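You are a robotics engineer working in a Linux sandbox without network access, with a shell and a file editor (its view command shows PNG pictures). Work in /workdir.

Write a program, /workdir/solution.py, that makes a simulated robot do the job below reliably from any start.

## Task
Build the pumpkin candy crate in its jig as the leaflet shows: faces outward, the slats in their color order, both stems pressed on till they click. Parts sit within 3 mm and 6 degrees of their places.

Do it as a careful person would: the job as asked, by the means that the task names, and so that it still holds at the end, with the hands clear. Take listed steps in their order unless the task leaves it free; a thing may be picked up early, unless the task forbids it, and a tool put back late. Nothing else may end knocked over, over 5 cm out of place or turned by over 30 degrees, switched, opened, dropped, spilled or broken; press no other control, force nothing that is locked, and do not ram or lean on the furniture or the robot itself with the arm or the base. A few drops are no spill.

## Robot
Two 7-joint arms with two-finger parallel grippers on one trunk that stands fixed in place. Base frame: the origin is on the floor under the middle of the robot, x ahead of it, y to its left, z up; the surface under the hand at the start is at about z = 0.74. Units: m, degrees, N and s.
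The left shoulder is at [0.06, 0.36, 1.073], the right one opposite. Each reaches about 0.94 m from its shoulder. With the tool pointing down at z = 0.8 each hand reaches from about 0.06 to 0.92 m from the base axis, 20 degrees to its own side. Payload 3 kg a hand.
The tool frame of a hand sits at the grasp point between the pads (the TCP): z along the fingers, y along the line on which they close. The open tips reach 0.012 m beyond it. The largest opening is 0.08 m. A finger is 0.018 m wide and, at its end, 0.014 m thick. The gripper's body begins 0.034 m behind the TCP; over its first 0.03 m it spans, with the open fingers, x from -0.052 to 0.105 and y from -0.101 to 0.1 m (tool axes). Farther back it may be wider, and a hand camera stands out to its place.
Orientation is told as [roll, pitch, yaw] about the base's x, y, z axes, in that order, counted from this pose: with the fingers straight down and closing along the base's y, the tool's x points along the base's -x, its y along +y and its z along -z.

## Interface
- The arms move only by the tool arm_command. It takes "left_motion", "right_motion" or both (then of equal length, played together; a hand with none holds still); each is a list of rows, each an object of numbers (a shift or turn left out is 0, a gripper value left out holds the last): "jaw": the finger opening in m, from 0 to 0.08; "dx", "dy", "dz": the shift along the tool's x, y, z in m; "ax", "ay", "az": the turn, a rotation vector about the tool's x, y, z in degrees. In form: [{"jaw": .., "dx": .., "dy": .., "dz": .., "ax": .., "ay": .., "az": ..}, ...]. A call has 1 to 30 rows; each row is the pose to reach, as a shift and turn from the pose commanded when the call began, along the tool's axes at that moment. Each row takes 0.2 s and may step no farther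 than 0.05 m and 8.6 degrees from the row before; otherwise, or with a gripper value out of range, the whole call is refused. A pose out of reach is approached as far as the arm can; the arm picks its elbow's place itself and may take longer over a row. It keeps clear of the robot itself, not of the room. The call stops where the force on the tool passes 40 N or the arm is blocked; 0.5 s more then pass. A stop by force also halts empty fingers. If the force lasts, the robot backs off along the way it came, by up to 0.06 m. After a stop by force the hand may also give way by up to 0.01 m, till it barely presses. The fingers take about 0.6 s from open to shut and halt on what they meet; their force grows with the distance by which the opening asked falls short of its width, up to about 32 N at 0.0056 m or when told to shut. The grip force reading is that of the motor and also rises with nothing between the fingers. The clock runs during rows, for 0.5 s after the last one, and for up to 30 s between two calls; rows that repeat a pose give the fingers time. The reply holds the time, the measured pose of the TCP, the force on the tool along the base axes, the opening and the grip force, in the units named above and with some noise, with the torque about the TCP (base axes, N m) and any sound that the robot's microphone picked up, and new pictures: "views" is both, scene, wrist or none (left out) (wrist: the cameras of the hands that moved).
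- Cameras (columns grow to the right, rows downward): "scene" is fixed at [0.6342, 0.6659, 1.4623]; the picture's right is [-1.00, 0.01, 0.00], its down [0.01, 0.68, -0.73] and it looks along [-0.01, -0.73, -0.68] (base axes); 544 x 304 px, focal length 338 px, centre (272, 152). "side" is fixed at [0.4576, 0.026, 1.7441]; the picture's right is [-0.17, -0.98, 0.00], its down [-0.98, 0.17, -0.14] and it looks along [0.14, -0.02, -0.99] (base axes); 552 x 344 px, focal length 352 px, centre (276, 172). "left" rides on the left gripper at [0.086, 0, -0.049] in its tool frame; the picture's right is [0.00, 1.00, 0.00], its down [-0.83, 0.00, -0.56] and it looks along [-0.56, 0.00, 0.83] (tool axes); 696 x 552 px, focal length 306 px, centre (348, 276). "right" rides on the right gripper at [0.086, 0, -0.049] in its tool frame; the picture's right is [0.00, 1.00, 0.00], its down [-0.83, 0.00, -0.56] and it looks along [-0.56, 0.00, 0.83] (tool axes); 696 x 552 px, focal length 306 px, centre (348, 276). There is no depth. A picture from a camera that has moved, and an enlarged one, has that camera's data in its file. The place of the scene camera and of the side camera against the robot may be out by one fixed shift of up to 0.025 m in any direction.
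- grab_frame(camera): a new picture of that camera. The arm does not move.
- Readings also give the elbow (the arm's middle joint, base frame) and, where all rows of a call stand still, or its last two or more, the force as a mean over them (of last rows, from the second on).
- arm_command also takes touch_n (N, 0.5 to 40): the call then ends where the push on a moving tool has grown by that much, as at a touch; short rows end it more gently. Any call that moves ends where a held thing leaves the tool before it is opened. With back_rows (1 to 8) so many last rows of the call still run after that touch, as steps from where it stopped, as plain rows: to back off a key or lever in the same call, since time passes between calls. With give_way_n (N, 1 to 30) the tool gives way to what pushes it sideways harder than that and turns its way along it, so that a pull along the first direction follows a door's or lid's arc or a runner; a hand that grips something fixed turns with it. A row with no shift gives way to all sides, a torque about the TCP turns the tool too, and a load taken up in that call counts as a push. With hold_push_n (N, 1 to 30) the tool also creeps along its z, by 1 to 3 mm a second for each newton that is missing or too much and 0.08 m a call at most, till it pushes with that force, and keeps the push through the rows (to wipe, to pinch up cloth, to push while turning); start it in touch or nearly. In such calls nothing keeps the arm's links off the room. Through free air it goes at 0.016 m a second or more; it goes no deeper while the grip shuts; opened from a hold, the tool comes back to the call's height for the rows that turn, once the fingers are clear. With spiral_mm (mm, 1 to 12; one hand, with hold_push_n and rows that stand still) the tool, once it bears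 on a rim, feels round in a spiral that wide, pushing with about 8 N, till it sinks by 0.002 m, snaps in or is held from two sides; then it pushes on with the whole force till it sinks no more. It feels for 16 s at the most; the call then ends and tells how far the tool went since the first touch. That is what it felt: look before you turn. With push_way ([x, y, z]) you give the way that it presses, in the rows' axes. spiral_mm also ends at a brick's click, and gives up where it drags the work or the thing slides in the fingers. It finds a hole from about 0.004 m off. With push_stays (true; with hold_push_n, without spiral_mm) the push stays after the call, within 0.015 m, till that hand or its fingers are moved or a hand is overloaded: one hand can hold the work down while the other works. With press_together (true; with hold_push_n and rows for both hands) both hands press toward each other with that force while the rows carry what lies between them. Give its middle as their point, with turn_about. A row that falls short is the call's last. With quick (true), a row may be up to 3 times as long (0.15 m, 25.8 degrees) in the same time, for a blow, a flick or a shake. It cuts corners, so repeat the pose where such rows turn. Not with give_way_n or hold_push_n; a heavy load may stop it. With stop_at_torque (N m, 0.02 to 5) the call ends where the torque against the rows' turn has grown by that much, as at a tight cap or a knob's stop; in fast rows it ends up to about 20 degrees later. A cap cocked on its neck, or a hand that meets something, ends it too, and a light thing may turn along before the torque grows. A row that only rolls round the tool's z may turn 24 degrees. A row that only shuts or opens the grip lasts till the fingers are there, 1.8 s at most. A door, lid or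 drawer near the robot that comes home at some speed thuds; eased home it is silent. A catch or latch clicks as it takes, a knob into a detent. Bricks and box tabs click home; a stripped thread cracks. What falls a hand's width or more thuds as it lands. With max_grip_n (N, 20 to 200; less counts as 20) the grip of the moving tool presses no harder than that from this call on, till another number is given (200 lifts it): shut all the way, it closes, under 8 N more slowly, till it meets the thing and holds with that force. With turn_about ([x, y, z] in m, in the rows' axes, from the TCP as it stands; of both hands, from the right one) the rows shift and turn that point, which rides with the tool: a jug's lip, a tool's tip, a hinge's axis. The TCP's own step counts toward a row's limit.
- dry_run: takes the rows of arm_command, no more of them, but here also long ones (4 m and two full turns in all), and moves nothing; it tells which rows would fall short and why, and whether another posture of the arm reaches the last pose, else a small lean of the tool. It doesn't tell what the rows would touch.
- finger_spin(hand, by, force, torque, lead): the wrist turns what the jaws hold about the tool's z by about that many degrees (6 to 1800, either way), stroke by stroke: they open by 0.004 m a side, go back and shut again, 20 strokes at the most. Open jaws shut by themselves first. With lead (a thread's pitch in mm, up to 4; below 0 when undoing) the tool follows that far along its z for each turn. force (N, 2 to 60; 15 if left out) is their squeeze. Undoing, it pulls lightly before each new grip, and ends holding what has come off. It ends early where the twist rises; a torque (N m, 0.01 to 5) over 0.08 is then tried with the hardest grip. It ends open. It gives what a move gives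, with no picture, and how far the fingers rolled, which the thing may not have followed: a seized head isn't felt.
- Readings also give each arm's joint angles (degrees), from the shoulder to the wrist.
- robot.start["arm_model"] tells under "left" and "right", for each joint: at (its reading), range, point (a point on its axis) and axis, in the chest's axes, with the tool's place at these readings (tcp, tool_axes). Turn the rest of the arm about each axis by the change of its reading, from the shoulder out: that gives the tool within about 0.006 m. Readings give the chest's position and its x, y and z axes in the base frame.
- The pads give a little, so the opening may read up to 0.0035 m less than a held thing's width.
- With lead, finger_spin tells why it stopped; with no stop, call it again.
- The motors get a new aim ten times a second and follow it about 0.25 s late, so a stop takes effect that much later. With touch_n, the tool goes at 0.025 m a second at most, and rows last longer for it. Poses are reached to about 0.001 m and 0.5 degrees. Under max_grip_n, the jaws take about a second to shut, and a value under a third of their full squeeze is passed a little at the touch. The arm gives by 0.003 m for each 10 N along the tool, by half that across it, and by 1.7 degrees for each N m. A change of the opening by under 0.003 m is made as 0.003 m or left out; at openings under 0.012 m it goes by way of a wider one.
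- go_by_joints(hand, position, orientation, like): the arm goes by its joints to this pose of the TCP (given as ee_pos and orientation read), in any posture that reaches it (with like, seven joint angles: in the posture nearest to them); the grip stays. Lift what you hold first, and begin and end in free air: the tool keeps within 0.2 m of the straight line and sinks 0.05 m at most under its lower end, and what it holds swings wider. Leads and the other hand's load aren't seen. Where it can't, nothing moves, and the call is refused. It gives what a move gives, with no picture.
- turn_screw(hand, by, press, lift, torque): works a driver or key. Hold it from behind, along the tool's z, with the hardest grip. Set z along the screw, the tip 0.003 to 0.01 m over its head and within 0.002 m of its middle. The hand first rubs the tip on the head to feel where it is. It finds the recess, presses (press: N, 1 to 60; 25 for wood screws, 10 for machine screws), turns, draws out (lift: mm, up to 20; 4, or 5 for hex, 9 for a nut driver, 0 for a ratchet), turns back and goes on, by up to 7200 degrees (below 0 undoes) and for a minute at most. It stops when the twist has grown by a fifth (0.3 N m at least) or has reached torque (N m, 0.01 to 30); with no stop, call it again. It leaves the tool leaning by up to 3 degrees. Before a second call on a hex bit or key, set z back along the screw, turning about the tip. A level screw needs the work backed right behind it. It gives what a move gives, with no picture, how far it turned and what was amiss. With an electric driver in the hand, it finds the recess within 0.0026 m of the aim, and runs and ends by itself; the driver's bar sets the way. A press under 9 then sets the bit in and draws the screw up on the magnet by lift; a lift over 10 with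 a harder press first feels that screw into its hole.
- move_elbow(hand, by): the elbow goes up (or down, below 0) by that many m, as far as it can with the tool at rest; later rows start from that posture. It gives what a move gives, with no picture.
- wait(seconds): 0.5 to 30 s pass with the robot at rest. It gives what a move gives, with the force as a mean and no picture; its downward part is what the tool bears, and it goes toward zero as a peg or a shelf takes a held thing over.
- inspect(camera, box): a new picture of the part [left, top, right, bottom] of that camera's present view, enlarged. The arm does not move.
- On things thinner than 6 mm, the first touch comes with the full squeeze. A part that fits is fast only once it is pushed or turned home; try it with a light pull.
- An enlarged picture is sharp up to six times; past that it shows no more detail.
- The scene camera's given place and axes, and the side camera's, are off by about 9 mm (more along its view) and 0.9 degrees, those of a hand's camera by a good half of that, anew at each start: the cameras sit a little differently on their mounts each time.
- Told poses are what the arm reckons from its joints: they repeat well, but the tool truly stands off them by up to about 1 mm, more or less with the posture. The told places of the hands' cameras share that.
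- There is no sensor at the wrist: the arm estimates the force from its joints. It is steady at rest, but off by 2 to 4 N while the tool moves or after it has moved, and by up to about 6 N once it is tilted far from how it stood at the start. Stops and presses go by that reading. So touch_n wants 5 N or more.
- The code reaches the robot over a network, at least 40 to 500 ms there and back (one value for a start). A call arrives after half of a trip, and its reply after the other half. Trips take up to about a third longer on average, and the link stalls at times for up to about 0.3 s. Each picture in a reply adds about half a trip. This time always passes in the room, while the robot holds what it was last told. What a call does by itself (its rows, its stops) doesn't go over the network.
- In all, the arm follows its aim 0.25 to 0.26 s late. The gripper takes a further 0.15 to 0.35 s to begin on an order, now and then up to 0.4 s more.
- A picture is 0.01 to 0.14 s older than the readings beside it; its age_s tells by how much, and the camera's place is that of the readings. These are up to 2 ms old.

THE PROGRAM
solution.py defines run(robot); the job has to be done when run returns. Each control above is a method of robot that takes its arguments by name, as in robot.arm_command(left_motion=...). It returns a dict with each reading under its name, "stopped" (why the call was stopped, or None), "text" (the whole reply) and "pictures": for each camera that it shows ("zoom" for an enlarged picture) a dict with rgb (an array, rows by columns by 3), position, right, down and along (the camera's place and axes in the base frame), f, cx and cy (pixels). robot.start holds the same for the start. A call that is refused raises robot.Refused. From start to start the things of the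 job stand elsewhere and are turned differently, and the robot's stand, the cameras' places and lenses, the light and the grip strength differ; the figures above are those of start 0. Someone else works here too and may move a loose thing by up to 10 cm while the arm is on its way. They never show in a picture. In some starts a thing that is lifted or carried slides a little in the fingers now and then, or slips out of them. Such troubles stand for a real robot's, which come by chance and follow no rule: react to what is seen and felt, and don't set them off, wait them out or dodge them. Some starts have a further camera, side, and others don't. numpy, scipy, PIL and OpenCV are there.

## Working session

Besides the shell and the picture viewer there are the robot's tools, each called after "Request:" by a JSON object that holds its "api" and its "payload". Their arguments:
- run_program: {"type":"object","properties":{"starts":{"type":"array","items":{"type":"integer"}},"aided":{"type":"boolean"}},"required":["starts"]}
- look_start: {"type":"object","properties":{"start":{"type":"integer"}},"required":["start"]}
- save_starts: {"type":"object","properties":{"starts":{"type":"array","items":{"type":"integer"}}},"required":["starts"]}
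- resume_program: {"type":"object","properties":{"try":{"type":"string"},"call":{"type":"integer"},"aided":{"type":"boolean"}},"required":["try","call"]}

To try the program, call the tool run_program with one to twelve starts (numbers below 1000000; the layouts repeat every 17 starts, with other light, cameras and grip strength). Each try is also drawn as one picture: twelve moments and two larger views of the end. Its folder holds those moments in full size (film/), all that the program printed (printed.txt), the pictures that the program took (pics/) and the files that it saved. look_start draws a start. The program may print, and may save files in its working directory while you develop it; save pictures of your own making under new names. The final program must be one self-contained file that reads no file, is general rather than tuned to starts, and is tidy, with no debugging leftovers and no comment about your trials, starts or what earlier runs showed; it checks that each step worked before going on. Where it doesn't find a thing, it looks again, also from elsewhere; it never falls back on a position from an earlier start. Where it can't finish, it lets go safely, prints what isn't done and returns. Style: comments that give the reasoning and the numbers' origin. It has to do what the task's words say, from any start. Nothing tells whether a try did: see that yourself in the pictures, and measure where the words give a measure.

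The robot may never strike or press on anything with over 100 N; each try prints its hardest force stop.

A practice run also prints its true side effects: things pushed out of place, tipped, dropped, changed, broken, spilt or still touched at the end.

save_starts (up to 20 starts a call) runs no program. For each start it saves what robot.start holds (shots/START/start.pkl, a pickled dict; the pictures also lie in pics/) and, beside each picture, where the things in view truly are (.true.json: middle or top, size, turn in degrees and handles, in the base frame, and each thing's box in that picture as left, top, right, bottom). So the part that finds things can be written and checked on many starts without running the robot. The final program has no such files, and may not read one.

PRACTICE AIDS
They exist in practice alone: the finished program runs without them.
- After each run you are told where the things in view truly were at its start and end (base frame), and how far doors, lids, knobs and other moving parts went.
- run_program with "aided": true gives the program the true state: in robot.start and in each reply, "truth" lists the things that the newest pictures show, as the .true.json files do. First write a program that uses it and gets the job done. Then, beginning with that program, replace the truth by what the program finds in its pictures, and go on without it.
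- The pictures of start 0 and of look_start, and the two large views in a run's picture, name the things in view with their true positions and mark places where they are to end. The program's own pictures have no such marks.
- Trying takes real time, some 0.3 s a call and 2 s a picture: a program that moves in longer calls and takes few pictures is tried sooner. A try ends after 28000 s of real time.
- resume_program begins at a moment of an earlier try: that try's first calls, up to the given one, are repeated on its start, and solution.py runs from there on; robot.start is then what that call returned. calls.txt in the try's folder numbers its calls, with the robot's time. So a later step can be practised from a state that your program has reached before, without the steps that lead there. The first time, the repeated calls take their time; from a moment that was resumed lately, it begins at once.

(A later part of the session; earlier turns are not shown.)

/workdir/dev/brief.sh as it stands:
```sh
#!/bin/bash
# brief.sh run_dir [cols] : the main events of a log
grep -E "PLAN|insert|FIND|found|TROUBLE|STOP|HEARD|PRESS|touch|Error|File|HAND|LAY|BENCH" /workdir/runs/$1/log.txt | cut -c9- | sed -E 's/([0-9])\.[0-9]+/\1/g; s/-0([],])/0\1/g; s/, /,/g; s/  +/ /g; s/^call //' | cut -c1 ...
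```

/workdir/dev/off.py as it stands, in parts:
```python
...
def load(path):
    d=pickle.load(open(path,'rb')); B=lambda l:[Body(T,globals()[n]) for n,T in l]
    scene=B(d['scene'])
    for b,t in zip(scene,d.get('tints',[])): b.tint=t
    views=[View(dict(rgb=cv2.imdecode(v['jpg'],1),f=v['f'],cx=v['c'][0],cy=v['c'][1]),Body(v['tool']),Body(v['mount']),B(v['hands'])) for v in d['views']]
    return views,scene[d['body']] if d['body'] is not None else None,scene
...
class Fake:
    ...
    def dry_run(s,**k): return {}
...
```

```bash
cd /workdir && cat dev/dbg.py; cat dev/sim.py; cat dev/ed.py; ls runs | tail -30
```

```text
# ======== practice only ========
import time, pickle, traceback, warnings
warnings.filterwarnings('ignore', 'Gimbal')
_run, _fit, _support = run, fit, support
_n = [0]; _J = [None]; _t0 = time.process_time()
np.set_printoptions(precision=2, suppress=True, linewidth=200)
def _log(*a): print(f'[{time.process_time() - _t0:5.0f}]', *a)
def _draw(view, bodies, scene):
    im = view.rgb.copy()
    for b in bodies:
        X, uv, n, w = view.outline(b, scene)
        for (u, v), k in zip(uv, w):
            cv2.circle(im, (int(u * 16), int(v * 16)), 10, (0, 255, 255) if k == 1 else (255, 0, 255), -1, cv2.LINE_AA, 4)
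    return im
def _show(views, body, s):
    _n[0] += 1
    j = _J[0]; scene = j.scene()
    ims = [_draw(v, [body] + [b for b in j.landmarks() if b is not body], scene) for v in views[:4]]
    cv2.imwrite(f'v{_n[0]:03d}.jpg', np.hstack([cv2.resize(i, (696, 552)) for i in ims])[..., ::-1], [1, 88])
    _dump(f'v{_n[0]:03d}.pkl', views, body, scene)
    _log(f'  v{_n[0]:03d} sup {s:.2f}', getattr(body, 'name', ''), _six(body.world), 'bias', *[offset(np.eye(4), v.tool.T)[:3].round(1) for v in views[:2]])
def _name(b): return next(k for k, v in globals().items() if v is b.shape)
def _dump(path, views, body, scene):
    pickle.dump(dict(views=[dict(jpg=cv2.imencode('.jpg', v.rgb, [1, 97])[1], f=v.f, c=v.centre + .5, tool=v.tool.world, mount=v.mount.T, hands=[(_name(b), b.world) for b in v.hands]) for v in views],
                     scene=[(_name(b), b.world) for b in scene], tints=[b.tint for b in scene], body=scene.index(body) if body in scene else None), open(path, 'wb'))
def _six(T): return np.r_[T[:3, 3], Rotation.from_matrix(T[:3, :3]).as_euler('xyz', degrees=True)].round(1).tolist()
def _wrap(cls, name, after=None, before=None):
    f = getattr(cls, name, None)
    if f is None: return
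    def g(self, *a, **k):
        if before: before(self, *a, **k)
        r = f(self, *a, **k)
        if after: after(self, r, *a, **k)
        return r
    setattr(cls, name, g)
def _truth(j, name):
    r = j.robot.grab_frame(camera='scene')
    return [(put(j.stand.T, np.array(t['centre']) * 1000 - AHEAD).round(0).tolist(), t['yaw'], t['tilt']) for t in r.get('truth', []) if name in t['name']]
_wrap(Job, '__init__', lambda j, r, robot: _J.__setitem__(0, j))
def _cal(j, views):
    _log('kit', _six(pose(*AHEAD) @ inv(j.stand.T)), 'mounts', *[offset(MOUNT, a.mount.T) for a in j.arms], len(views), 'views; ends', [round(e.T[0, 0]) for e in j.ends])
    for k in range(0, len(views), 4): _show(views[k:k + 4], j.floor, support(views[k:k + 4], j.floor, j.scene()))
_wrap(Job, 'calibrate', _cal)
_wrap(Job, 'sort_slats', lambda j, r, v: _log('slats', [int(s.T[0, 3]) for s in j.slats]))
_wrap(Job, 'settle', lambda j, r, part, views, play: _show(views, part, r))
_P = [None]
def _plan(j, part, p, tag='PLAN'):
    _P[0] = p
    g = p.goal(p.drop) @ p.grip.T if p.seat else p.start @ p.grip.T
    _log(f'call {_calls[0]}', tag, part.name, p.arm.side, 'cost', round(p.cost - (p.seat.cost if p.seat else 0), 1), 'drop', p.drop, 'w', round(p.grip.width), 'grip', _six(p.grip.T @ DOWN), 'from', _six(p.start @ p.grip.T @ DOWN), 'to', _six(g @ DOWN) if p.seat else None, 'slack', round(p.arm.slack(p.start @ p.grip.T)), round(p.arm.slack(g)))
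_wrap(Job, 'pick', before=_plan)
_wrap(Job, 'hand_over', before=lambda j, part, p: _plan(j, part, p, 'HANDOVER'))
_wrap(Job, 'insert', before=lambda j, part, p: _plan(j, part, p, 'insert'))
_wrap(Job, 'push', before=lambda j, part, arm, T, s: _log(f'call {_calls[0]} PLAN PUSH', arm.side, _six(T @ DOWN), s[:3, 3].round().tolist()))
_wrap(Job, 'regroup', lambda j, r: _log('  regroup', _six(pose(*AHEAD) @ inv(j.stand.T))))
_wrap(Job, 'set_down', lambda j, r, arm: _log(f'call {_calls[0]} LAY', _six(arm.tool.world @ DOWN)))
def _held(j, r, part):
    plan = _P[0]
    if not plan.seat: return
    _log('    off seat', offset(np.eye(4), pose(*-plan.goal()[:3, 3]) @ part.world @ inv(plan.goal()) @ pose(*plan.goal()[:3, 3])).round(1), 'in hand', offset(np.eye(4), part.T @ plan.grip.T).round(1), 'w', round(plan.arm.opening, 1), 'F', plan.arm.force)
_wrap(Job, 'measure_held', _held)
_wrap(Job, 'find', before=lambda j, part, *a, **k: _log(f'call {_calls[0]} FIND', part.name), after=lambda j, r, part, *a, **k: _log('  found', _six(part.world), 'axis', part.world[:3, 2]))
_wrap(Job, 'survey', lambda j, r: (_n.__setitem__(0, _n[0] + 1), _dump(f'v{_n[0]:03d}.pkl', r, None, j.scene()), _log(f'  survey v{_n[0]:03d}')))
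_wrap(Job, 'close_ups', lambda j, r, t, size: _log('  close-ups of', t.round(), len(r)))
def _rev(j):
    f = j.close_ups
    def g(t, size):
        views = f(t, size); del j.close_ups
        _show(views, j.floor, 0)
        _log('REVIEW', [(p.name[:3], sum(len(v.outline(p, j.scene())[0]) for v in views), round(support(views, p, j.scene()), 2)) for p in j.placed])
        return views
    j.close_ups = g
_wrap(Job, 'review', before=_rev)
_wrap(Job, 'press', before=lambda j, part: _log(f'call {_calls[0]} PRESS'))
_wrap(Arm, 'follow', lambda a, r, *x, **k: r and _log('   touch', a.side, a.force))
_calls = [0]
# drop bench: in aided tries only, the jaws open once somewhere on a part's first carry
BENCH = {}
_follow, _brng, _dropped = Arm.follow, [None], []
_due = {}
def _bench_pick(j, p, plan):
    if 'truth' not in j.robot.start: return
    if _brng[0] is None: _brng[0] = np.random.default_rng(int(1e4 * sum(np.abs(j.robot.start['left_ee_pos']))) + BENCH.get('seed', 0))
    _due.clear()
    if _dropped.count(id(p)) < BENCH.get('again_' + p.kind.name, 1):
        _dropped.append(id(p))
        if _brng[0].random() < BENCH.get(p.name.replace(' ', '_'), BENCH.get(p.kind.name, 0)): _due[id(p)] = int(_brng[0].uniform(*BENCH.get('rows', (6, 24))))
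_wrap(Job, 'pick', before=_bench_pick)
def _bench_follow(a, poses, jaw=None, touch=None):
    p = a.load
    if p and id(p) in _due and not touch and jaw is None:
        k = _due[id(p)]; _due[id(p)] -= len(poses)
        if k <= len(poses):
            del _due[id(p)]
            if k > 3: _follow(a, poses[:k - 3])
            m = a.rows(a.tool.world, (poses[max(0, k - 3):k + 1] + [poses[min(k, len(poses) - 1)]] * 8)[:8])
            for r in m[a.side + '_motion'][1:]: r['jaw'] = min(.08, a.grip.width / 1000 + .03)
            a.note(a.robot.arm_command(**m)); a.note(a.robot.wait(seconds=1))
            _log(f'call {_calls[0]} BENCH DROP', p.name, 'at', _six(p.world), k, len(poses))
            p.lost = True; a.unload(); a.set_jaws(0)
            _log('   BENCH truth', _truth(_J[0], p.name.split()[0]))
            raise Trouble('it slipped from the fingers')
    return _follow(a, poses, jaw, touch)
Arm.follow = _bench_follow
def _found(j, r, part, *a, **k):
    if 'truth' in j.robot.start:
        c = put(part.world, (part.shape.low + part.shape.high) / 2)
        t = _truth(j, part.name.split()[0])
        _log('  found centre', c.round(), 'truth', sorted(t, key=lambda t: np.linalg.norm(t[0] - c))[:1])
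_wrap(Job, 'find', _found)
class _Robot:
    def __init__(s, r): s._r = r
    def __getattr__(s, k):
        v = getattr(s._r, k)
        if k in ('arm_command', 'inspect', 'grab_frame', 'dry_run', 'wait', 'go_by_joints', 'move_elbow'):
            def g(**kw):
                _calls[0] += 1
                r = v(**kw)
                if k == 'dry_run':
                    for key in r:
                        if 'fall short' in key: _log('   dry', key[:5], r[key][:170])
                elif r.get('stopped') and 'as was asked' not in r['stopped']: _log('   STOP', r['stopped'][:120])
                if k in ('arm_command', 'go_by_joints', 'move_elbow'):
                    side = kw.get('hand') or ('left' if 'left_motion' in kw else 'right')
                    if k == 'go_by_joints': _log('      J', _calls[0], side, np.round(r[side + '_joint angles']).astype(int).tolist(), 'elbow', r[side + '_elbow'], 'at', r[side + '_ee_pos'], r[side + '_orientation'])
                if _calls[0] > BENCH.get('stop', 1e9): raise RuntimeError('enough')
                if r.get('heard'): _log('   HEARD', r['heard'])
                return r
            return g
        return v
_deliver = Job.deliver
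def _bench_deliver(j, part, seats, take):
    try: return _deliver(j, part, seats, take)
    except Trouble:
        if 'truth' not in j.robot.start or part in j.ends + j.slats[:4] or j.holder(part): raise
        _log('BENCH gives up on', part.name, _truth(j, part.name.split()[0])); j.park(*j.arms); j.placed[part] = seats[0] if seats else None; part.shape = Shape(box(1,1,1))
Job.deliver = _bench_deliver
_Tinit = Trouble.__init__
def _tr(self, *a):
    _Tinit(self, *a); _log(f'call {_calls[0]} TROUBLE', *a)
Trouble.__init__ = _tr
def run(robot):
    import sys, io
    out = sys.stdout; sys.stdout = buf = io.StringIO()
    try:
        _run(_Robot(robot))
    except Exception:
        traceback.print_exc(file=buf)
    finally:
        sys.stdout = out
    text = buf.getvalue(); open('log.txt', 'w').write(text)
    keep = [l[8:].replace('TROUBLE ', '').replace('call ', '')[:44] for l in text.splitlines() if 'TROUBLE' in l and 'slipped' not in l or 'Error' in l or 'STOP' in l and 'left the' not in l]
    print('placed', len(_J[0].placed), 'calls', _calls[0], 'cpu', round(time.process_time() - _t0), 'drops', text.count('BENCH DROP'), '+', text.count('left the tool'), 'gave up', text.count('could not be put'), '|', ' |'.join(keep)[-140:])
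# paper robot: python3 dev/sim.py kind first last   (planner + routes only, random resting poses)
exec(open('/workdir/dev/off.py').read())
import warnings, io, contextlib; warnings.filterwarnings('ignore')
LOG=[]; JOB=[None]
def follow(a,poses,jaw=None,touch=None):
    j=JOB[0]
    if jaw is not None: a.opening=jaw if jaw or not getattr(a,'want',0) else a.want
    worst=9
    for T in poses:
        if a.slack(T)<-1: LOG.append('REACH')
        a.tool=Body(np.eye(4),parent=Body(T))
        if a.load: a.load.parent=a.tool
        if j.check: worst=min(worst,clearance(a.hand(),j.scene(j.part)+j.other(a).hand(),2))
    if worst<-0.5: LOG.append(f'HIT{worst:.0f}')
    return False
Arm.follow=follow; Arm.straighten=lambda a:None
def wrap(name,tag):
    f=getattr(Job,name)
    def g(j,*a): LOG.append(tag(*a)); return f(j,*a)
    setattr(Job,name,g)
_g=Job.grasp
def grasp(j,part,arm,grip):
    arm.want=grip.width
    try: _g(j,part,arm,grip)
    finally: arm.want=0
Job.grasp=grasp
wrap('pick',lambda p,pl:f'pick{pl.arm.side[0]}{pl.grip.width:.0f}'); wrap('hand_over',lambda p,pl:f'hand{pl.grip.width:.0f}'); wrap('insert',lambda p,pl:'ins'); wrap('set_down',lambda a:'lay'); wrap('push',lambda p,a,T,s:f'push{np.linalg.norm(s[:3,3]):.0f}')
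if hasattr(Job,'drag'): wrap('drag',lambda p,a,T,s:f'drag{np.linalg.norm(s[:3,3]):.0f}')
Job.measure=lambda j,*a:True; Job.watch=lambda j,*a:True; Job.press=lambda j,*a:None; Job.regroup=lambda j:j.park(*j.arms)
def find(j,part,*a):
    part.lost=False
    for _ in range(6): part.rest(j.scene(part))
    part.level()
Job.find=find
_T=Trouble.__init__
def tr(s,*a): _T(s,*a); LOG.append('!'+a[0][:22]); 
Trouble.__init__=tr
def stage(y0,k):
    j=JOB[0]=fakejob(y0); j.check=False; j.part=None
    j.slats=[j.slats[i] for i in (5,2,0,3,1,4)]
    j.stems[0].T=pose(-155,122,-6); j.stems[1].T=pose(-190,-85,BOARD_Z)@pose(10)@LYING
    for s in j.stems: s.lost=False
    order=[(p,seats[i],seats) for parts,seats in j.steps() for i,p in enumerate(parts)]
    for p,seat,_ in order[:k]: p.T=seat.where(); j.placed[p]=seat
    j.park(*j.arms); j.part=order[k][0]; j.check=True
    return j,order[k][0],[s for s in order[k][2] if s not in j.placed.values()]
def dropped(j,part,rng,seats):
    a,b=put(part.world,part.middle),put(seats[0].where(),part.middle)
    while 1:
        xy=(a+(b-a)*rng.random()**1.5)[:2]+rng.normal(size=2)*45
        R={'end':[pose(roll=90),pose(roll=-90)],'divider':[pose(roll=90),pose(roll=-90)],'slat':[pose(roll=90)],'dowel':[pose()],'stem':[LYING]}[part.kind.name]
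        R=pose(yaw=rng.uniform(0,360) if part.kind.name not in('slat','dowel') else 90+rng.normal()*30)@R[rng.integers(len(R))]; R[:3,3]=0
        for z in range(-24,14,3):
            part.T=pose(*xy,z)@R@pose(*-part.middle)
            part.T=raised(part.T,z-put(part.T,part.shape.corners)[:,2].min())
            if clearance([part],j.scene(part),1)>0: break
        else: continue
        try:
            for _ in range(8): part.rest(j.scene(part))
        except Exception: continue
        if clearance([part],j.scene(part),1)>-1 and xy[0]>-290: return part.level()
KS={'end':(0,1),'slat':(2,3,4,5,6,7),'divider':(8,9),'dowel':(10,),'stem':(11,12)}
def run_case(kind,n,T=None,y0=None,k=None):
    rng=np.random.default_rng(n); y1=rng.choice([-90,-40,10,60]); k1=rng.choice(KS[kind]); y0=y1 if y0 is None else y0; k=k1 if k is None else k
    j,part,seats=stage(y0,k)
    if T is None: dropped(j,part,rng,seats)
    elif np.ndim(T): part.T=T; part.level()
    LOG.clear(); t=time.time(); c=put(part.T,part.middle).round(); s=[round(v) for v in six(part.T)]
    _take=j.take_for_seat
    def take(p,s):
        if sum(l.startswith('!no hand') for l in LOG)>=1 or len(LOG)>12: raise RuntimeError
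        return _take(p,s)
    try:
        with contextlib.redirect_stdout(io.StringIO()): j.deliver(part,seats,take)
        r='ok  '
    except (Trouble,RuntimeError): r='FAIL'
    print(r,kind,n,f'y0={y0} k={k}',s,f'{time.time()-t:.0f}s',' '.join(LOG[:14]),flush=True)
    return j,part
if __name__=='__main__' and len(sys.argv)>3:
    for n in range(int(sys.argv[2]),int(sys.argv[3])): run_case(sys.argv[1],n)
A='src/a_geometry.py'; B='src/b_model.py'; C='src/c_vision.py'; D='src/d_arm.py'; P='src/e_plan.py'; F='src/f_job.py'; G='dev/dbg.py'
def sub(path, a, b, n=1):
    s=open(path).read(); assert a in s, (path,a); open(path,'w').write(s.replace(a,b,n))
def cut(path, a, b, new):
    s=open(path).read(); i=s.index(a); j=s.index(b,i); open(path,'w').write(s[:i]+new+s[j:])
022_start23
022_start24
023_start23
023_start24
024_start23
024_start27
025_start36
025_start37
025_start38
025_start39
025_start40
025_start41
025_start42
025_start43
025_start44
025_start45
025_start46
025_start47
026_start48
026_start49
026_start50
026_start51
026_start52
026_start53
026_start54
026_start55
026_start56
026_start57
026_start58
026_start59
```

```bash
cd /workdir && dev/brief.sh 026_start48 200 | tail -30; echo; grep -n "out of reach" runs/026_start48/log.txt | head -5
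```

```text
474 PLAN divider left cost 23 drop 0 w 70 grip [36,13,35,90,0,180] from [-141,-12,17,0,0,24] to None slack 112 112
496 HANDOVER divider right cost 9 drop 10 w 6 grip [-22,0,73,0,0,180] from [-196,17,158,-45,0,-169] to [-22,-24,83,0,0,180] slack 251 76
513 insert divider right cost 8 drop 10 w 6 grip [-22,0,73,0,0,180] from [-195,17,158,-44,0,-169] to [-22,-24,83,0,0,180] slack 248 76
591 TROUBLE it will not go in
598 insert divider right cost 11 drop 10 w 6 grip [-20,0,73,0,-2,179] from [-128,-270,213,0,0,45] to [20,-23,83,0,-2,0] slack 228 42
639 PLAN dowel right cost 2 drop 0 w 12 grip [0,0,1,0,0,0] from [-156,0,-3,0,0,90] to [0,0,105,0,0,89] slack 175 46
646 insert dowel right cost 0 drop 0 w 12 grip [0,0,1,0,0,0] from [-155,0,21,0,0,89] to [0,0,105,0,0,89] slack 180 46
664 PLAN stem left cost 1 drop 1 w 23 grip [0,0,21,0,0,0] from [-154,121,15,0,0,0] to [0,86,134,0,0,0] slack 196 47
671 insert stem left cost 1 drop 1 w 23 grip [0,0,21,0,0,0] from [-154,121,39,0,0,0] to [0,86,134,0,0,0] slack 198 47
 HEARD thud
674 BENCH DROP stem at [-116,126,105,0,0,0] 6 10
 BENCH truth [([-180,123,-7],-94,109),([-131,-76,-9],71,103)]
676 TROUBLE it slipped from the fingers
679 FIND stem
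 found [-171,122,-4,180,72,-2] axis [-0 0 -0 ]
 found centre [-180. 123. -7.] truth [([-180,123,-7],-94,109)]
710 PLAN stem left cost 20 drop 3 w 25 grip [-6,0,17,0,-58,0] from [-189,123,-4,0,49,177] to [0,92,133,0,-57,-90] slack 294 99
719 insert stem left cost 9 drop 3 w 25 grip [-6,0,17,0,-58,0] from [-189,124,20,0,51,177] to [0,92,133,0,-57,-90] slack 305 99
722 BENCH DROP stem at [-106,132,49,50,35,-93] 14 25
 BENCH truth [([-112,51,-9],-120,103),([-131,-76,-9],71,103)]
724 TROUBLE it slipped from the fingers
725 TROUBLE the left arm did not get there: out of reach
726 TROUBLE the left arm did not get there: out of reach
727 TROUBLE the left arm did not get there: out of reach
728 TROUBLE the left arm did not get there: out of reach
729 TROUBLE the left arm did not get there: out of reach
729 TROUBLE the stem could not be put in place
BENCH gives up on stem [([-112,51,-9],-120,103),([-131,-76,-9],71,103)]
731 TROUBLE the left arm did not get there: out of reach
732 TROUBLE the left arm did not get there: out of reach

304:[  249] call 725 TROUBLE the left arm did not get there: out of reach
305:Trouble with the stem: the left arm did not get there: out of reach.
306:[  249] call 726 TROUBLE the left arm did not get there: out of reach
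307:Trouble with the stem: the left arm did not get there: out of reach.
308:[  249] call 727 TROUBLE the left arm did not get there: out of reach
```

```bash
cd /workdir && sed -n 290,320p runs/026_start48/log.txt | cut -c1-260; ls runs/026_start48 | grep -v "^v" ; tail -15 runs/026_start48/calls.txt | cut -c1-400
```

```text
[  241]   v132 sup 0.02 stem [-155.4, 121.9, -7.4, -0.2, -0.1, -0.0] bias [-0.3 -0.   0.9] [-0.6 -0.3  1.2]
[  244]   v133 sup 0.38 stem [-171.6, 122.5, -4.3, -175.9, 70.9, 1.4] bias [-0.4  0.1  0.7] [-0.6 -0.3  1. ]
[  246]   v134 sup 0.12 stem [-188.1, 123.4, 3.2, 156.7, -7.2, 68.9] bias [-0.3 -0.1  0.9] [-0.6 -0.4  1.2]
[  248]   v135 sup 0.34 stem [-171.5, 122.5, -4.7, -122.0, 55.8, 59.8] bias [-0.4  0.1  0.8] [-0.6 -0.3  1.2]
[  248]   found [-171.5, 122.5, -4.7, 180.0, 72.7, -2.9] axis [-0.95  0.05 -0.3 ]
[  248]   found centre [-180.  123.   -7.] truth [([-180.0, 123.0, -7.0], -94.0, 109)]
[  248]       J 708 left [6, -18, 0, 127, 9, 65, -58] elbow [0.038, 0.3629, 1.3989] at [0.5342, 0.2852, 1.1616] [0.5, -10.8, -60.2]
[  249] call 710 PLAN stem left cost 20.4 drop 3.5 w 25 grip [-6.0, 0.0, 17.0, 0.0, -58.0, 0.0] from [-189.5, 123.4, -4.1, 0.0, 49.3, 177.1] to [-0.5, 92.7, 133.0, -0.3, -57.8, -90.0] slack 294 99
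[  249]   v136 sup 0.41 stem [-171.8, 123.1, -4.8, 179.7, 70.9, -3.1] bias [ 0.2 -0.   0.1]
[  249] call 719 insert stem left cost 9.0 drop 3.5 w 25 grip [-6.0, 0.0, 17.0, 0.0, -58.0, 0.0] from [-189.6, 124.0, 20.1, -0.0, 51.3, 177.3] to [-0.5, 92.7, 133.0, -0.3, -57.8, -90.0] slack 305 99
[  249] call 722 BENCH DROP stem at [-106.2, 132.2, 49.6, 50.4, 35.1, -93.8] 14 25
[  249]    BENCH truth [([-112.0, 51.0, -9.0], -120.0, 103), ([-131.0, -76.0, -9.0], 71.0, 103)]
[  249] call 724 TROUBLE it slipped from the fingers
Trouble with the stem: it slipped from the fingers.
[  249] call 725 TROUBLE the left arm did not get there: out of reach
Trouble with the stem: the left arm did not get there: out of reach.
[  249] call 726 TROUBLE the left arm did not get there: out of reach
Trouble with the stem: the left arm did not get there: out of reach.
[  249] call 727 TROUBLE the left arm did not get there: out of reach
Trouble with the stem: the left arm did not get there: out of reach.
[  250] call 728 TROUBLE the left arm did not get there: out of reach
Trouble with the stem: the left arm did not get there: out of reach.
[  250] call 729 TROUBLE the left arm did not get there: out of reach
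Trouble with the stem: the left arm did not get there: out of reach.
[  250] call 729 TROUBLE the stem could not be put in place
[  250] BENCH gives up on stem [([-112.0, 51.0, -9.0], -120.0, 103), ([-131.0, -76.0, -9.0], 71.0, 103)]
[  250] call 731 TROUBLE the left arm did not get there: out of reach
Not finished: the left arm did not get there: out of reach
[  250] call 732 TROUBLE the left arm did not get there: out of reach
The left hand could not withdraw: the left arm did not get there: out of reach
calls.txt
film
film.png
log.txt
pics
printed.txt
solution.py
718 1219.6 s dry_run
719 1219.8 s dry_run
720 1223.3 s arm_command
721 1225.6 s arm_command
722 1227.3 s wait
723 1230.0 s arm_command
724 1230.2 s grab_frame
725 1232.5 s arm_command
726 1233.7 s arm_command
727 1234.8 s arm_command
728 1235.9 s arm_command
729 1237.0 s arm_command
730 1237.2 s grab_frame
731 1238.4 s arm_command
732 1239.5 s arm_command
```

```bash
cd /workdir && for s in 50 52 54; do echo "=== $s"; dev/brief.sh 026_start$s 190 | tail -22; done
```

```text
=== 50
320 TROUBLE no hand can get at it
322 FIND black slat
 found [0,186,2,-38,2,88] axis [-0 0 0]
 found centre [ 0. 186. 3.] truth [([0,187,4],-92,40)]
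338 TROUBLE no hand can get at it
340 FIND black slat
 found [0,186,2,-37,2,88] axis [-0 0 0]
 found centre [ 0. 187. 3.] truth [([0,188,4],-92,40)]
356 TROUBLE no hand can get at it
358 FIND black slat
 found [0,186,2,-38,2,88] axis [-0 0 0]
 found centre [ 0. 187. 3.] truth [([0,188,4],-92,40)]
374 TROUBLE no hand can get at it
376 FIND black slat
 found [0,186,2,-37,2,88] axis [-0 0 0]
 found centre [ 0. 187. 3.] truth [([0,188,4],-92,40)]
392 TROUBLE no hand can get at it
394 FIND black slat
 found [0,186,2,-141,-2,-91] axis [ 0 -0 0]
 found centre [ 0. 187. 3.] truth [([0,188,4],-92,40)]
410 TROUBLE no hand can get at it
410 TROUBLE the black slat could not be put in place
=== 52
224 insert black slat left cost 0 drop 0 w 6 grip [47,0,12,0,15,180] from [-90,281,32,0,15,-90] to [-48,47,25,0,15,-89] slack 190 68
254 PLAN green slat left cost 2 drop 0 w 6 grip [32,0,9,0,0,180] from [-175,267,5,0,0,-90] to [-48,31,48,0,0,-90] slack 275 88
261 insert green slat left cost 0 drop 0 w 6 grip [32,0,9,0,0,180] from [-175,266,30,0,0,-90] to [-48,31,48,0,0,-90] slack 279 88
285 PLAN green slat left cost 7 drop 0 w 6 grip [32,0,9,0,-10,180] from [-49,267,5,0,-10,-90] to [48,32,48,0,-10,-90] slack 156 14
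292 insert green slat left cost 4 drop 0 w 6 grip [32,0,9,0,-10,180] from [-48,266,29,0,-10,-89] to [48,32,48,0,-10,-90] slack 157 14
295 BENCH DROP green slat at [26,54,140,0,0,89] 15 20
 BENCH truth [([-48,-1,39],-90,0),([0,127,73],-87,88)]
297 TROUBLE it slipped from the fingers
301 FIND green slat
 found [0,109,99,76,-51,-86] axis [-0 0 0]
 found centre [ 0. 110. 99.] truth [([-1,128,73],-87,88)]
334 PLAN green slat left cost 11 drop 0 w 26 grip [-50,5,0,-90,0,0] from [0,144,63,-13,-51,-86] to None slack 65 65
347 HANDOVER green slat right cost 11 drop 0 w 6 grip [32,0,9,0,-10,180] from [-135,-29,156,-45,0,165] to [48,-31,48,0,-10,90] slack 242 5
360 insert green slat right cost 9 drop 0 w 6 grip [32,0,9,0,-10,180] from [-140,-29,154,-45,0,165] to [48,-31,48,0,-10,90] slack 247 5
401 TROUBLE it will not line up
402 TROUBLE there is no free way for the right hand
402 TROUBLE there is no free way for the right hand
402 TROUBLE there is no free way for the right hand
402 TROUBLE there is no free way for the right hand
402 TROUBLE there is no free way for the right hand
402 TROUBLE the green slat could not be put in place
402 TROUBLE there is no free way for the right hand
=== 54
392 insert green slat left cost 4 drop 0 w 6 grip [32,0,9,0,-10,180] from [-49,267,30,0,-10,-90] to [48,32,48,0,-10,-89] slack 160 14
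416 PLAN green slat left cost 2 drop 0 w 6 grip [32,0,9,0,0,180] from [-175,267,5,0,0,-90] to [-47,32,48,0,0,-89] slack 275 88
423 insert green slat left cost 0 drop 0 w 6 grip [32,0,9,0,0,180] from [-174,266,30,0,0,-90] to [-47,32,48,0,0,-89] slack 280 88
 HEARD thud
426 BENCH DROP green slat at [-65,34,141,0,0,90] 18 22
 BENCH truth [([-99,61,-17],-91,90),([49,0,39],-90,0)]
428 TROUBLE it slipped from the fingers
432 FIND green slat
519 TROUBLE it is nowhere to be seen
522 FIND green slat
 found [-100,61,-17,89,0,88] axis [ 1. -0 0]
 found centre [-100. 61. -17.] truth [([-100,62,-17],-91,90)]
615 PLAN green slat left cost 18 drop 0 w 26 grip [72,13,0,90,0,180] from [-98,133,-4,0,0,-91] to None slack 167 167
630 HANDOVER green slat right cost 4 drop 0 w 6 grip [-32,0,-9,180,0,0] from [-124,-33,148,-45,0,160] to [-48,-32,48,0,0,90] slack 240 79
634 TROUBLE it is not seen in the fingers
647 HANDOVER green slat right cost 4 drop 0 w 6 grip [-32,0,-9,180,0,0] from [-125,-33,148,-45,0,160] to [-48,-32,48,0,0,90] slack 240 79
651 TROUBLE it is not seen in the fingers
655 TROUBLE there is nowhere to lay it
658 TROUBLE there is nowhere to lay it
661 TROUBLE there is nowhere to lay it
661 TROUBLE the green slat could not be put in place
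662 TROUBLE there is nowhere to lay it
```

```bash
cd /workdir && for s in 55 57 49; do echo "=== $s"; dev/brief.sh 026_start$s 190 | if [ $s = 49 ]; then head -16; else tail -20; fi; done
```

```text
=== 55
 found centre [-112. 81. -9.] truth [([-112,81,-9],156,103)]
145 PLAN end right cost 0 drop 0 w 20 grip [0,0,89,0,0,180] from [15,-275,87,0,0,0] to [0,-82,89,0,0,0] slack 86 38
152 insert end right cost 0 drop 0 w 20 grip [0,0,89,0,0,180] from [14,-274,112,0,0,0] to [0,-82,89,0,0,0] slack 87 38
155 BENCH DROP end at [0,-81,30,0,0,179] 11 12
 BENCH truth [([0,82,48],91,0),([3,-83,63],-90,0)]
157 TROUBLE it slipped from the fingers
160 FIND end
 STOP stopped in row 8 (right hand): the held thing left the tool; the commanded pose is now the measured one
200 TROUBLE the right arm did not get there: stopped in row 8 (right hand): the held thing left the tool; the commanded pose is now the measured one
203 FIND end
287 TROUBLE it is nowhere to be seen
291 FIND end
376 TROUBLE it is nowhere to be seen
380 FIND end
464 TROUBLE it is nowhere to be seen
469 FIND end
554 TROUBLE it is nowhere to be seen
559 FIND end
643 TROUBLE it is nowhere to be seen
643 TROUBLE the end could not be put in place
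=== 57
1910 FIND stem
1982 TROUBLE it is nowhere to be seen
1984 FIND stem
2062 TROUBLE it is nowhere to be seen
2062 TROUBLE the stem could not be put in place
BENCH gives up on stem [([0,87,121],14,0),([-30,-466,-18],166,103)]
2075 FIND black slat
 found [47,0,12,0,0,89] axis [-0. -0. 1.]
 found centre [48. -0. 13.] truth [([48,0,13],-90,0)]
2090 FIND green slat
 found [-46,0,38,6,0,89] axis [0 0. 0]
 found centre [-46. 0. 39.] truth [([-48,1,39],-90,0)]
2107 TROUBLE no hand can get at it
2109 FIND green slat
 found [-42,0,37,28,0,89] axis [ 0 -0. 0]
 found centre [-42. -0. 37.] truth [([-48,1,39],-90,0)]
2123 TROUBLE no hand can get at it
2125 FIND green slat
 found [-47,0,38,0,0,89] axis [-0 0. 1. ]
 found centre [-47. 0. 39.] truth [([-48,1,39],-90,0)]
=== 49
38 FIND stem
 found [-155,121,-5,0,0,0] axis [ 0. -0. 1.]
 found centre [-155. 122. 3.] truth [([-155,122,3],-90,0)]
51 FIND stem
 found [-138,-134,-4,180,72,132] axis [ 0 -0 -0 ]
 found centre [-133. -141. -7.] truth [([-133,-141,-8],-38,108)]
73 PLAN end right cost 1 drop 0 w 20 grip [0,0,89,0,-10,0] from [15,-190,87,0,-10,0] to [0,82,89,0,-10,0] slack 123 38
80 insert end right cost 0 drop 0 w 20 grip [0,0,89,0,-10,0] from [15,-190,111,0,-9,0] to [0,82,89,0,-10,0] slack 124 38
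83 BENCH DROP end at [3,23,37,0,0,0] 11 16
 BENCH truth [([7,8,64],89,15),([15,-275,46],-90,0)]
85 TROUBLE it slipped from the fingers
88 FIND end
 STOP stopped in row 6 (right hand): the held thing left the tool; the commanded pose is now the measured one
123 TROUBLE the right arm did not get there: stopped in row 6 (right hand): the held thing left the tool; the commanded pose is now the measured one
126 FIND end
 found [-137,-164,78,89,0,18] axis [ 0 -0 0. ]
```

```bash
cd /workdir && grep -h REVIEW runs/026_start*/log.txt | cut -c16- | sed -E "s/np.float64//g; s/[()',]//g; s/ +/ /g" | awk 'length>120' | cut -c1-200 | tail -40
```

```text
[end 978 0.43 end 964 0.4 bla 195 0.4 bla 422 0.34 gre 420 0.29 gre 365 0.24 pur 1107 0.39 pur 977 0.35 div 334 0.57 div 338 0.59]
[end 827 0.41 end 921 0.39 bla 330 0.27 bla 275 0.34 gre 450 0.36 gre 375 0.23 pur 1090 0.36 pur 740 0.37 div 270 0.62 div 278 0.58 dow 479 0.58 ste 429 0.25]
[end 824 0.38 end 850 0.35 bla 330 0.26 bla 270 0.33 gre 450 0.35 gre 374 0.24 pur 1087 0.37 pur 743 0.38 div 270 0.57 div 281 0.52 dow 462 0.57 ste 432 0.25 ste 260 0.24]
[end 1339 0.46 end 1284 0.45 bla 386 0.13 bla 248 0.45 gre 436 0.32 gre 407 0.12 pur 1407 0.42 pur 1163 0.41 div 480 0.6 div 480 0.59]
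[end 1340 0.51 end 1292 0.52 bla 433 0.38 bla 253 0.44 gre 432 0.33 pur 1397 0.42 pur 1165 0.42 div 480 0.6 div 485 0.58 gre 404 0.27]
[end 1203 0.55 end 1032 0.49 bla 436 0.34 bla 194 0.45 gre 410 0.28 pur 1362 0.42 pur 1023 0.37 div 414 0.59 div 419 0.57 gre 403 0.27 dow 631 0.5]
[end 1207 0.4 end 1013 0.2 bla 425 0.23 bla 187 0.37 gre 406 0.25 pur 1336 0.36 pur 997 0.36 div 419 0.52 div 416 0.47 gre 401 0.21 dow 614 0.42 ste 0 0 ste 278 0.17]
[end 1221 0.52 end 1266 0.52 bla 319 0.39 bla 525 0.3 gre 439 0.35 gre 444 0.31 pur 986 0.46 pur 1478 0.38 div 391 0.69 div 426 0.67 dow 682 0.55]
[end 1248 0.35 end 1129 0.38 bla 310 0.41 bla 536 0.27 gre 439 0.38 gre 448 0.37 pur 983 0.47 pur 1473 0.42 div 417 0.65 div 417 0.64 dow 641 0.63 ste 458 0.23]
[end 1119 0.34 end 1140 0.4 bla 314 0.41 bla 512 0.29 gre 437 0.39 gre 442 0.34 pur 983 0.47 pur 1461 0.41 div 390 0.64 div 418 0.62 dow 613 0.63 ste 450 0.17 ste 444 0.21]
[end 1320 0.39 end 1315 0.32 bla 626 0.38 bla 407 0.44 gre 591 0.4 gre 644 0.3 pur 782 0.31 pur 1542 0.32 div 398 0.56 div 394 0.56 dow 700 0.43]
[end 1195 0.41 end 1299 0.36 bla 627 0.4 bla 403 0.46 gre 595 0.42 gre 644 0.3 pur 791 0.42 pur 1544 0.35 div 396 0.59 div 396 0.55 dow 664 0.53 ste 434 0.28]
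[end 1190 0.49 end 1193 0.39 bla 631 0.36 bla 400 0.46 gre 598 0.4 gre 644 0.31 pur 790 0.44 pur 1534 0.34 div 397 0.66 div 393 0.62 dow 625 0.53 ste 427 0.32 ste 447 0.2]
[end 1315 0.42 end 1314 0.42 bla 457 0.29 bla 408 0.4 gre 537 0.3 gre 444 0.24 pur 1469 0.37 pur 1210 0.39 div 482 0.65 div 479 0.68]
[end 1239 0.43 end 1229 0.39 bla 458 0.29 bla 319 0.32 gre 535 0.28 gre 463 0.25 pur 1463 0.35 pur 992 0.36 div 414 0.56 div 412 0.56 dow 681 0.52]
[end 1139 0.43 end 1244 0.46 bla 457 0.34 bla 316 0.36 gre 539 0.33 gre 494 0.26 pur 1450 0.39 pur 986 0.45 div 407 0.58 div 411 0.61 dow 639 0.59 ste 446 0.26]
[end 1134 0.33 end 1238 0.26 bla 458 0.21 bla 315 0.19 gre 544 0.25 gre 489 0.16 pur 1400 0.4 pur 986 0.41 div 412 0.63 div 418 0.61 dow 654 0.53 ste 451 0.28 ste 0 0]
[end 1143 0.43 end 1238 0.51 bla 507 0.35 bla 358 0.45 gre 539 0.35 pur 1453 0.39 pur 983 0.49 div 408 0.69 div 416 0.7 dow 648 0.62 ste 443 0.24 ste 0 0 gre 447 0.35]
[end 1385 0.3 end 1407 0.36 bla 629 0.37 bla 546 0.46 gre 663 0.34 gre 642 0.34 pur 1524 0.31 pur 1241 0.34 div 416 0.31]
[end 1299 0.18 end 1303 0.39 bla 596 0.35 bla 438 0.45 gre 656 0.37 gre 578 0.27 pur 1455 0.33 pur 793 0.35 div 383 0.43 div 404 0.37 dow 713 0.31 ste 0 0 ste 0 0]
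[end 1399 0.42 end 1466 0.34 bla 569 0.42 bla 627 0.44 gre 654 0.35 gre 585 0.44 pur 1629 0.29 pur 1259 0.32 div 441 0.49]
[end 1400 0.36 end 1398 0.36 bla 562 0.34 bla 492 0.33 gre 577 0.29 gre 588 0.34 pur 1625 0.27 pur 1230 0.3 div 444 0.45 div 444 0.47]
[end 1183 0.41 end 1268 0.4 bla 562 0.5 bla 431 0.46 gre 575 0.33 gre 581 0.51 pur 1634 0.32 pur 789 0.37 div 395 0.49 div 397 0.52 dow 632 0.64 ste 435 0.21 ste 447 0.18]
```

```bash
cd /workdir && grep -n "call 347" runs/026_start52/log.txt; awk '/call 334/,0' runs/026_start52/log.txt | cut -c9-230 | head -50
```

```text
146:[  151] call 347 HANDOVER green slat right cost 11.7 drop 0 w 6 grip [32.0, 0.0, 9.0, 0.0, -10.0, 180.0] from [-135.7, -29.5, 156.9, -45.0, -0.0, 165.3] to [48.2, -31.7, 48.0, 0.0, -10.0, 90.1] slack 242 5
call 334 PLAN green slat left cost 11.5 drop 0.0 w 26 grip [-50.0, 5.0, 0.0, -90.0, -0.0, 0.0] from [-0.6, 144.6, 63.2, -13.7, -51.2, -86.9] to None slack 65 65
  v065 sup 0.41 green slat [0.6, 108.1, 98.6, 75.8, -51.1, -86.7] bias [-0.3  0.5 -0.1]
call 347 HANDOVER green slat right cost 11.7 drop 0 w 6 grip [32.0, 0.0, 9.0, 0.0, -10.0, 180.0] from [-135.7, -29.5, 156.9, -45.0, -0.0, 165.3] to [48.2, -31.7, 48.0, 0.0, -10.0, 90.1] slack 242 5
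  v066 sup 0.34 green slat [-166.5, -11.6, 143.8, 45.9, -7.2, -21.7] bias [-0.5 -0.6  0.7] [ 0.8  0.6 -0.5]
    off seat [-214.7  -11.8  104.8   21.4  -44.4   67.2] in hand [-77.3  -8.7   6.4  10.6 122.4 121.6] w 20.1 F [-2.8  -2.67  0.47]
      J 359 left [7, -19, -7, 127, 8, 66, -62] elbow [0.0369, 0.373, 1.3988] at [0.5342, 0.3362, 1.161] [-0.1, -10.9, -59.8]
call 360 insert green slat right cost 9.1 drop 0 w 6 grip [32.0, -0.0, 9.0, 0.0, -10.0, 180.0] from [-140.2, -29.2, 154.1, -45.7, 0.3, 165.3] to [48.2, -31.8, 48.0, 0.0, -10.0, 90.0] slack 247 5
  v067 sup 0.32 green slat [49.2, -0.6, 134.1, 0.1, 0.2, -89.8] bias [-0.5 -0.1 -0.7] [ 0.7 -0.4 -0.2]
    off seat [ 1.2 -0.8 95.1  0.2 -0.1  0.2] in hand [ 0.1 -0.1  0.3  0.2 -0.5 -0. ] w 5.3 F [-1.47 -1.7  -0.35]
  v068 sup 0.34 green slat [47.9, 0.2, 122.2, 0.3, 0.2, -89.8] bias [-0.6  0.2 -0.3] [ 1.2 -0.6 -0.1]
    off seat [-0.2  0.  83.2  0.2 -0.3  0.3] in hand [-0.1 -0.1  0.4  0.4 -0.5 -0.1] w 5.3 F [-0.59 -1.25  0.11]
  v069 sup 0.36 green slat [48.4, 0.2, 112.6, 0.3, 4.0, -89.9] bias [-1.4 -0.2  0.2] [ 1.  -0.8 -0.2]
    off seat [ 0.2 -0.1 73.6  4.  -0.3  0.2] in hand [ 0.6 -0.1  0.4  0.3 -4.1 -0.1] w 5.3 F [-1.68 -0.86  4.3 ]
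  v070 sup 0.32 green slat [47.7, 0.5, 128.0, 0.1, 3.7, -89.8] bias [-0.5  0.2 -0.6] [ 1.  -0.7 -0.2]
    off seat [-0.3  0.1 89.   3.7 -0.1  0.2] in hand [ 0.8 -0.1  0.1  0.2 -4.2 -0.1] w 5.3 F [ 0.06 -0.82 -1.41]
  v071 sup 0.35 green slat [47.9, 0.3, 122.4, 0.2, 0.0, -90.3] bias [-0.6  0.4 -0.5] [ 0.8 -0.7 -0.2]
    off seat [-0.2 -0.  83.4  0.  -0.2 -0.3] in hand [ 0.9 -0.1  0.2  0.4 -4.2 -0.1] w 5.3 F [-2.24 -2.01  0.24]
  v072 sup 0.37 green slat [49.3, 1.2, 112.3, 0.2, 3.0, -90.9] bias [-1.2  0.4  0.2] [ 0.9 -0.7 -0.2]
    off seat [ 1.1  0.9 73.3  3.  -0.2 -0.9] in hand [ 0.4 -0.2  0.3  0.4 -6.8  0.2] w 5.3 F [-0.55 -1.1   3.01]
  v073 sup 0.34 green slat [48.5, 0.9, 127.9, -0.0, 2.7, -90.5] bias [-0.6  0.5 -0.4] [ 1.  -0.7 -0.1]
    off seat [ 0.5  0.5 88.9  2.7  0.  -0.6] in hand [ 0.6 -0.1  0.2  0.2 -6.8  0.1] w 5.3 F [ 0.42 -1.    1.44]
  v074 sup 0.35 green slat [45.6, -0.0, 121.8, 0.1, 0.1, -89.7] bias [-0.8  0.7 -0. ] [ 0.7 -0.9  0.1]
    off seat [-2.5 -0.4 82.8  0.1 -0.1  0.2] in hand [ 0.3 -0.1  0.2  0.4 -6.9  0.1] w 5.3 F [-2.07 -1.65 -0.25]
  v075 sup 0.36 green slat [45.6, 0.3, 121.7, 0.2, 0.2, -89.6] bias [-0.9  0.8  0.1] [ 0.8 -1.   0.1]
    off seat [-2.6 -0.  82.7  0.2 -0.2  0.3] in hand [ 0.  -0.1  0.3  0.5 -7.1 -0.1] w 5.3 F [-1.8 -2.  -0.6]
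  v076 sup 0.36 green slat [45.5, -0.4, 122.1, 0.3, -0.3, -89.6] bias [-0.9  0.8  0.2] [ 0.9 -0.8  0.4]
    off seat [-2.7 -0.7 83.1 -0.3 -0.3  0.4] in hand [-0.2 -0.2  0.3  0.5 -7.  -0.1] w 5.3 F [-1.64 -2.72 -0.05]
  v077 sup 0.36 green slat [46.6, -0.7, 122.1, 0.2, 0.2, -90.1] bias [-0.9  0.8  0.2] [ 0.7 -1.   0.3]
    off seat [-1.5 -1.  83.1  0.2 -0.2 -0.1] in hand [-0.2 -0.2  0.4  0.5 -7.  -0.1] w 5.3 F [-1.79 -0.81 -0.11]
  v078 sup 0.35 green slat [46.6, -1.1, 122.1, 0.2, 0.2, -90.1] bias [-0.8  0.8  0.2] [ 0.7 -0.9  0.3]
    off seat [-1.5 -1.4 83.1  0.2 -0.2 -0.2] in hand [ 0.1 -0.2  0.3  0.4 -7.  -0.1] w 5.3 F [-2.2 -0.2  0.1]
  v079 sup 0.35 green slat [46.0, 0.1, 122.3, 0.2, 0.2, -90.1] bias [-0.8  0.8  0.3] [ 0.9 -0.9  0.2]
    off seat [-2.2 -0.2 83.3  0.2 -0.2 -0.1] in hand [ 0.1 -0.2  0.3  0.4 -7.  -0.1] w 5.3 F [-0.76 -0.59  0.1 ]
call 401 TROUBLE it will not line up
with the green slat: it will not line up.
call 402 TROUBLE there is no free way for the right hand
with the green slat: there is no free way for the right hand.
call 402 TROUBLE there is no free way for the right hand
with the green slat: there is no free way for the right hand.
call 402 TROUBLE there is no free way for the right hand
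with the green slat: there is no free way for the right hand.
call 402 TROUBLE there is no free way for the right hand
with the green slat: there is no free way for the right hand.
call 402 TROUBLE there is no free way for the right hand
with the green slat: there is no free way for the right hand.
call 402 TROUBLE the green slat could not be put in place
shed: the green slat could not be put in place
call 402 TROUBLE there is no free way for the right hand
t hand could not withdraw: there is no free way for the right hand
```

```bash
cd /workdir && mkdir -p old/src_ctx6 && cp src/* old/src_ctx6/ && cat > solution.py <<'EOF'
def run(robot):
    r = robot.wait(seconds=0.5)
    for k in ('left_ee_pos', 'left_orientation', 'left_joint angles', 'left_elbow'): print(k, r[k])
    for m in (dict(dz=-0.02), dict(dx=0.02), dict(dy=0.02)):
        r = robot.arm_command(left_motion=[m, m, m])
        print({k: v for k, v in r.items() if k not in ('text', 'pictures', 'truth') and 'right' not in k and 'chest' not in k})
    print(robot.dry_run(left_motion=[dict(dz=-0.1)])['text'])
EOF
python3 - <<'EOF'
import pickle,glob
s=pickle.load(open(sorted(glob.glob('/workdir/shots/*/start.pkl'))[0],'rb'))
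print(s['arm_model']['left']['range'], s['arm_model']['left']['at'])
EOF
```

```text
[[-164.0, 164.0], [-99.0, 99.0], [-164.0, 164.0], [6.0, 174.0], [-164.0, 164.0], [-33.0, 179.0], [-209.0, 119.0]] [5.42, -6.19, 3.15, 129.22, 0.4, 56.92, 8.34]
```

Request:
{"api": "resume_program", "payload": {"try": "026_start48", "call": 724, "aided": true}}

```text
start 48: the program ran to its end; ended at 1236 s after 5 calls; force stops 0; side effects: none; picture: runs/027_start48/film.png
truly, at the start (base frame, m): pumpkin end middle [0.766, -0.23, 0.815], turned 90.0 degrees; crate divider middle [0.606, -0.23, 0.794], turned -90.0 degrees; pumpkin end middle [0.766, -0.315, 0.815], turned -90.0 degrees; crate divider middle [0.606, -0.315, 0.794], turned -90.0 degrees; black crate slat middle [0.66, 0.195, 0.765], turned -90.0 degrees; black crate slat middle [0.786, 0.195, 0.765], turned -90.0 degrees; green crate slat middle [0.576, 0.195, 0.765], turned -90.0 degrees; green crate slat middle [0.702, 0.195, 0.765], turned -90.0 degrees; purple crate slat middle [0.618, 0.195, 0.765], turned -90.0 degrees; purple crate slat middle [0.744, 0.195, 0.765], turned -90.0 degrees; dowel handle middle [0.595, -0.04, 0.765], turned -90.0 degrees; pumpkin stem middle [0.596, 0.082, 0.772], turned -90.0 degrees; pumpkin stem middle [0.673, -0.367, 0.76], turned 11.0 degrees; crate assembly board middle [0.701, -0.04, 0.753], turned -90.0 degrees; pumpkin lid middle [0.786, -0.465, 0.777], turned -90.0 degrees
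truly, at the end (base frame, m): pumpkin end middle [0.751, 0.043, 0.817], turned 90.0 degrees; crate divider middle [0.751, -0.015, 0.796], turned -90.0 degrees; pumpkin end middle [0.751, -0.121, 0.817], turned -90.0 degrees; crate divider middle [0.751, -0.064, 0.796], turned -90.0 degrees; black crate slat middle [0.799, -0.039, 0.782], turned -90.0 degrees; black crate slat middle [0.703, -0.04, 0.782], turned -90.0 degrees; green crate slat middle [0.799, -0.038, 0.808], turned -90.0 degrees; green crate slat middle [0.703, -0.039, 0.808], turned -90.0 degrees; purple crate slat middle [0.799, -0.039, 0.834], turned -90.0 degrees; purple crate slat middle [0.703, -0.039, 0.834], turned -90.0 degrees; dowel handle middle [0.751, -0.038, 0.873], turned -90.0 degrees; pumpkin stem middle [0.639, 0.011, 0.76], turned -120.0 degrees; pumpkin stem middle [0.62, -0.116, 0.76], turned 71.0 degrees; crate floor middle [0.751, -0.039, 0.759], turned -90.0 degrees; crate assembly board middle [0.701, -0.04, 0.753], turned -90.0 degrees; folded orange t-shirt middle [0.706, 0.446, 0.771], turned -89.0 degrees
left_ee_pos [0.6313, 0.0914, 0.8313]
left_orientation [39.5, -7.9, -135.0]
left_joint angles [-13.5, 48.1, 29.5, 100.0, -135.4, -13.3, 8.2]
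left_elbow [0.345, 0.387, 1.2301]
{'stopped': None, 'clock': 1232.8, 'left_ee_pos': [0.6227, 0.1018, 0.8464], 'left_orientation': [39.5, -7.9, -135.1], 'left_contact_force': [-2.0, 1.2, 0.6], 'left_mean force': [-1.72, 1.32, 0.6], 'left_wrist_torque': [-0.2, -0.32, -0.03], 'left_gripper_width': 0.0, 'left_gripper_force': 24.8, 'left_joint angles': [-16.1, 45.3, 30.9, 103.3, -135.5, -13.6, 8.0], 'left_elbow': [0.3351, 0.395, 1.2448], "left joints allow a turn about the tool's z of": [240.0, -150.0]}
{'stopped': None, 'clock': 1234.0, 'left_ee_pos': [0.6372, 0.1158, 0.8438], 'left_orientation': [39.5, -7.9, -135.1], 'left_contact_force': [-2.2, 1.0, 1.2], 'left_mean force': [-2.63, 0.92, 1.05], 'left_wrist_torque': [-0.12, -0.3, 0.23], 'left_gripper_width': 0.0, 'left_gripper_force': 25.0, 'left_joint angles': [-15.0, 46.4, 28.2, 100.1, -135.3, -16.3, 7.5], 'left_elbow': [0.3391, 0.3951, 1.2379], "left joints allow a turn about the tool's z of": [240.0, -140.0]}
{'stopped': None, 'clock': 1235.4, 'left_ee_pos': [0.649, 0.1059, 0.857], 'left_orientation': [39.5, -7.9, -135.1], 'left_contact_force': [-2.2, 1.8, 0.3], 'left_mean force': [-1.77, 1.54, 0.58], 'left_wrist_torque': [-0.29, -0.43, 0.04], 'left_gripper_width': 0.0, 'left_gripper_force': 25.6, 'left_joint angles': [-9.3, 45.4, 23.1, 96.3, -134.0, -19.6, 10.3], 'left_elbow': [0.34, 0.373, 1.2409], "left joints allow a turn about the tool's z of": [240.0, -130.0]}
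every row is in reach
```

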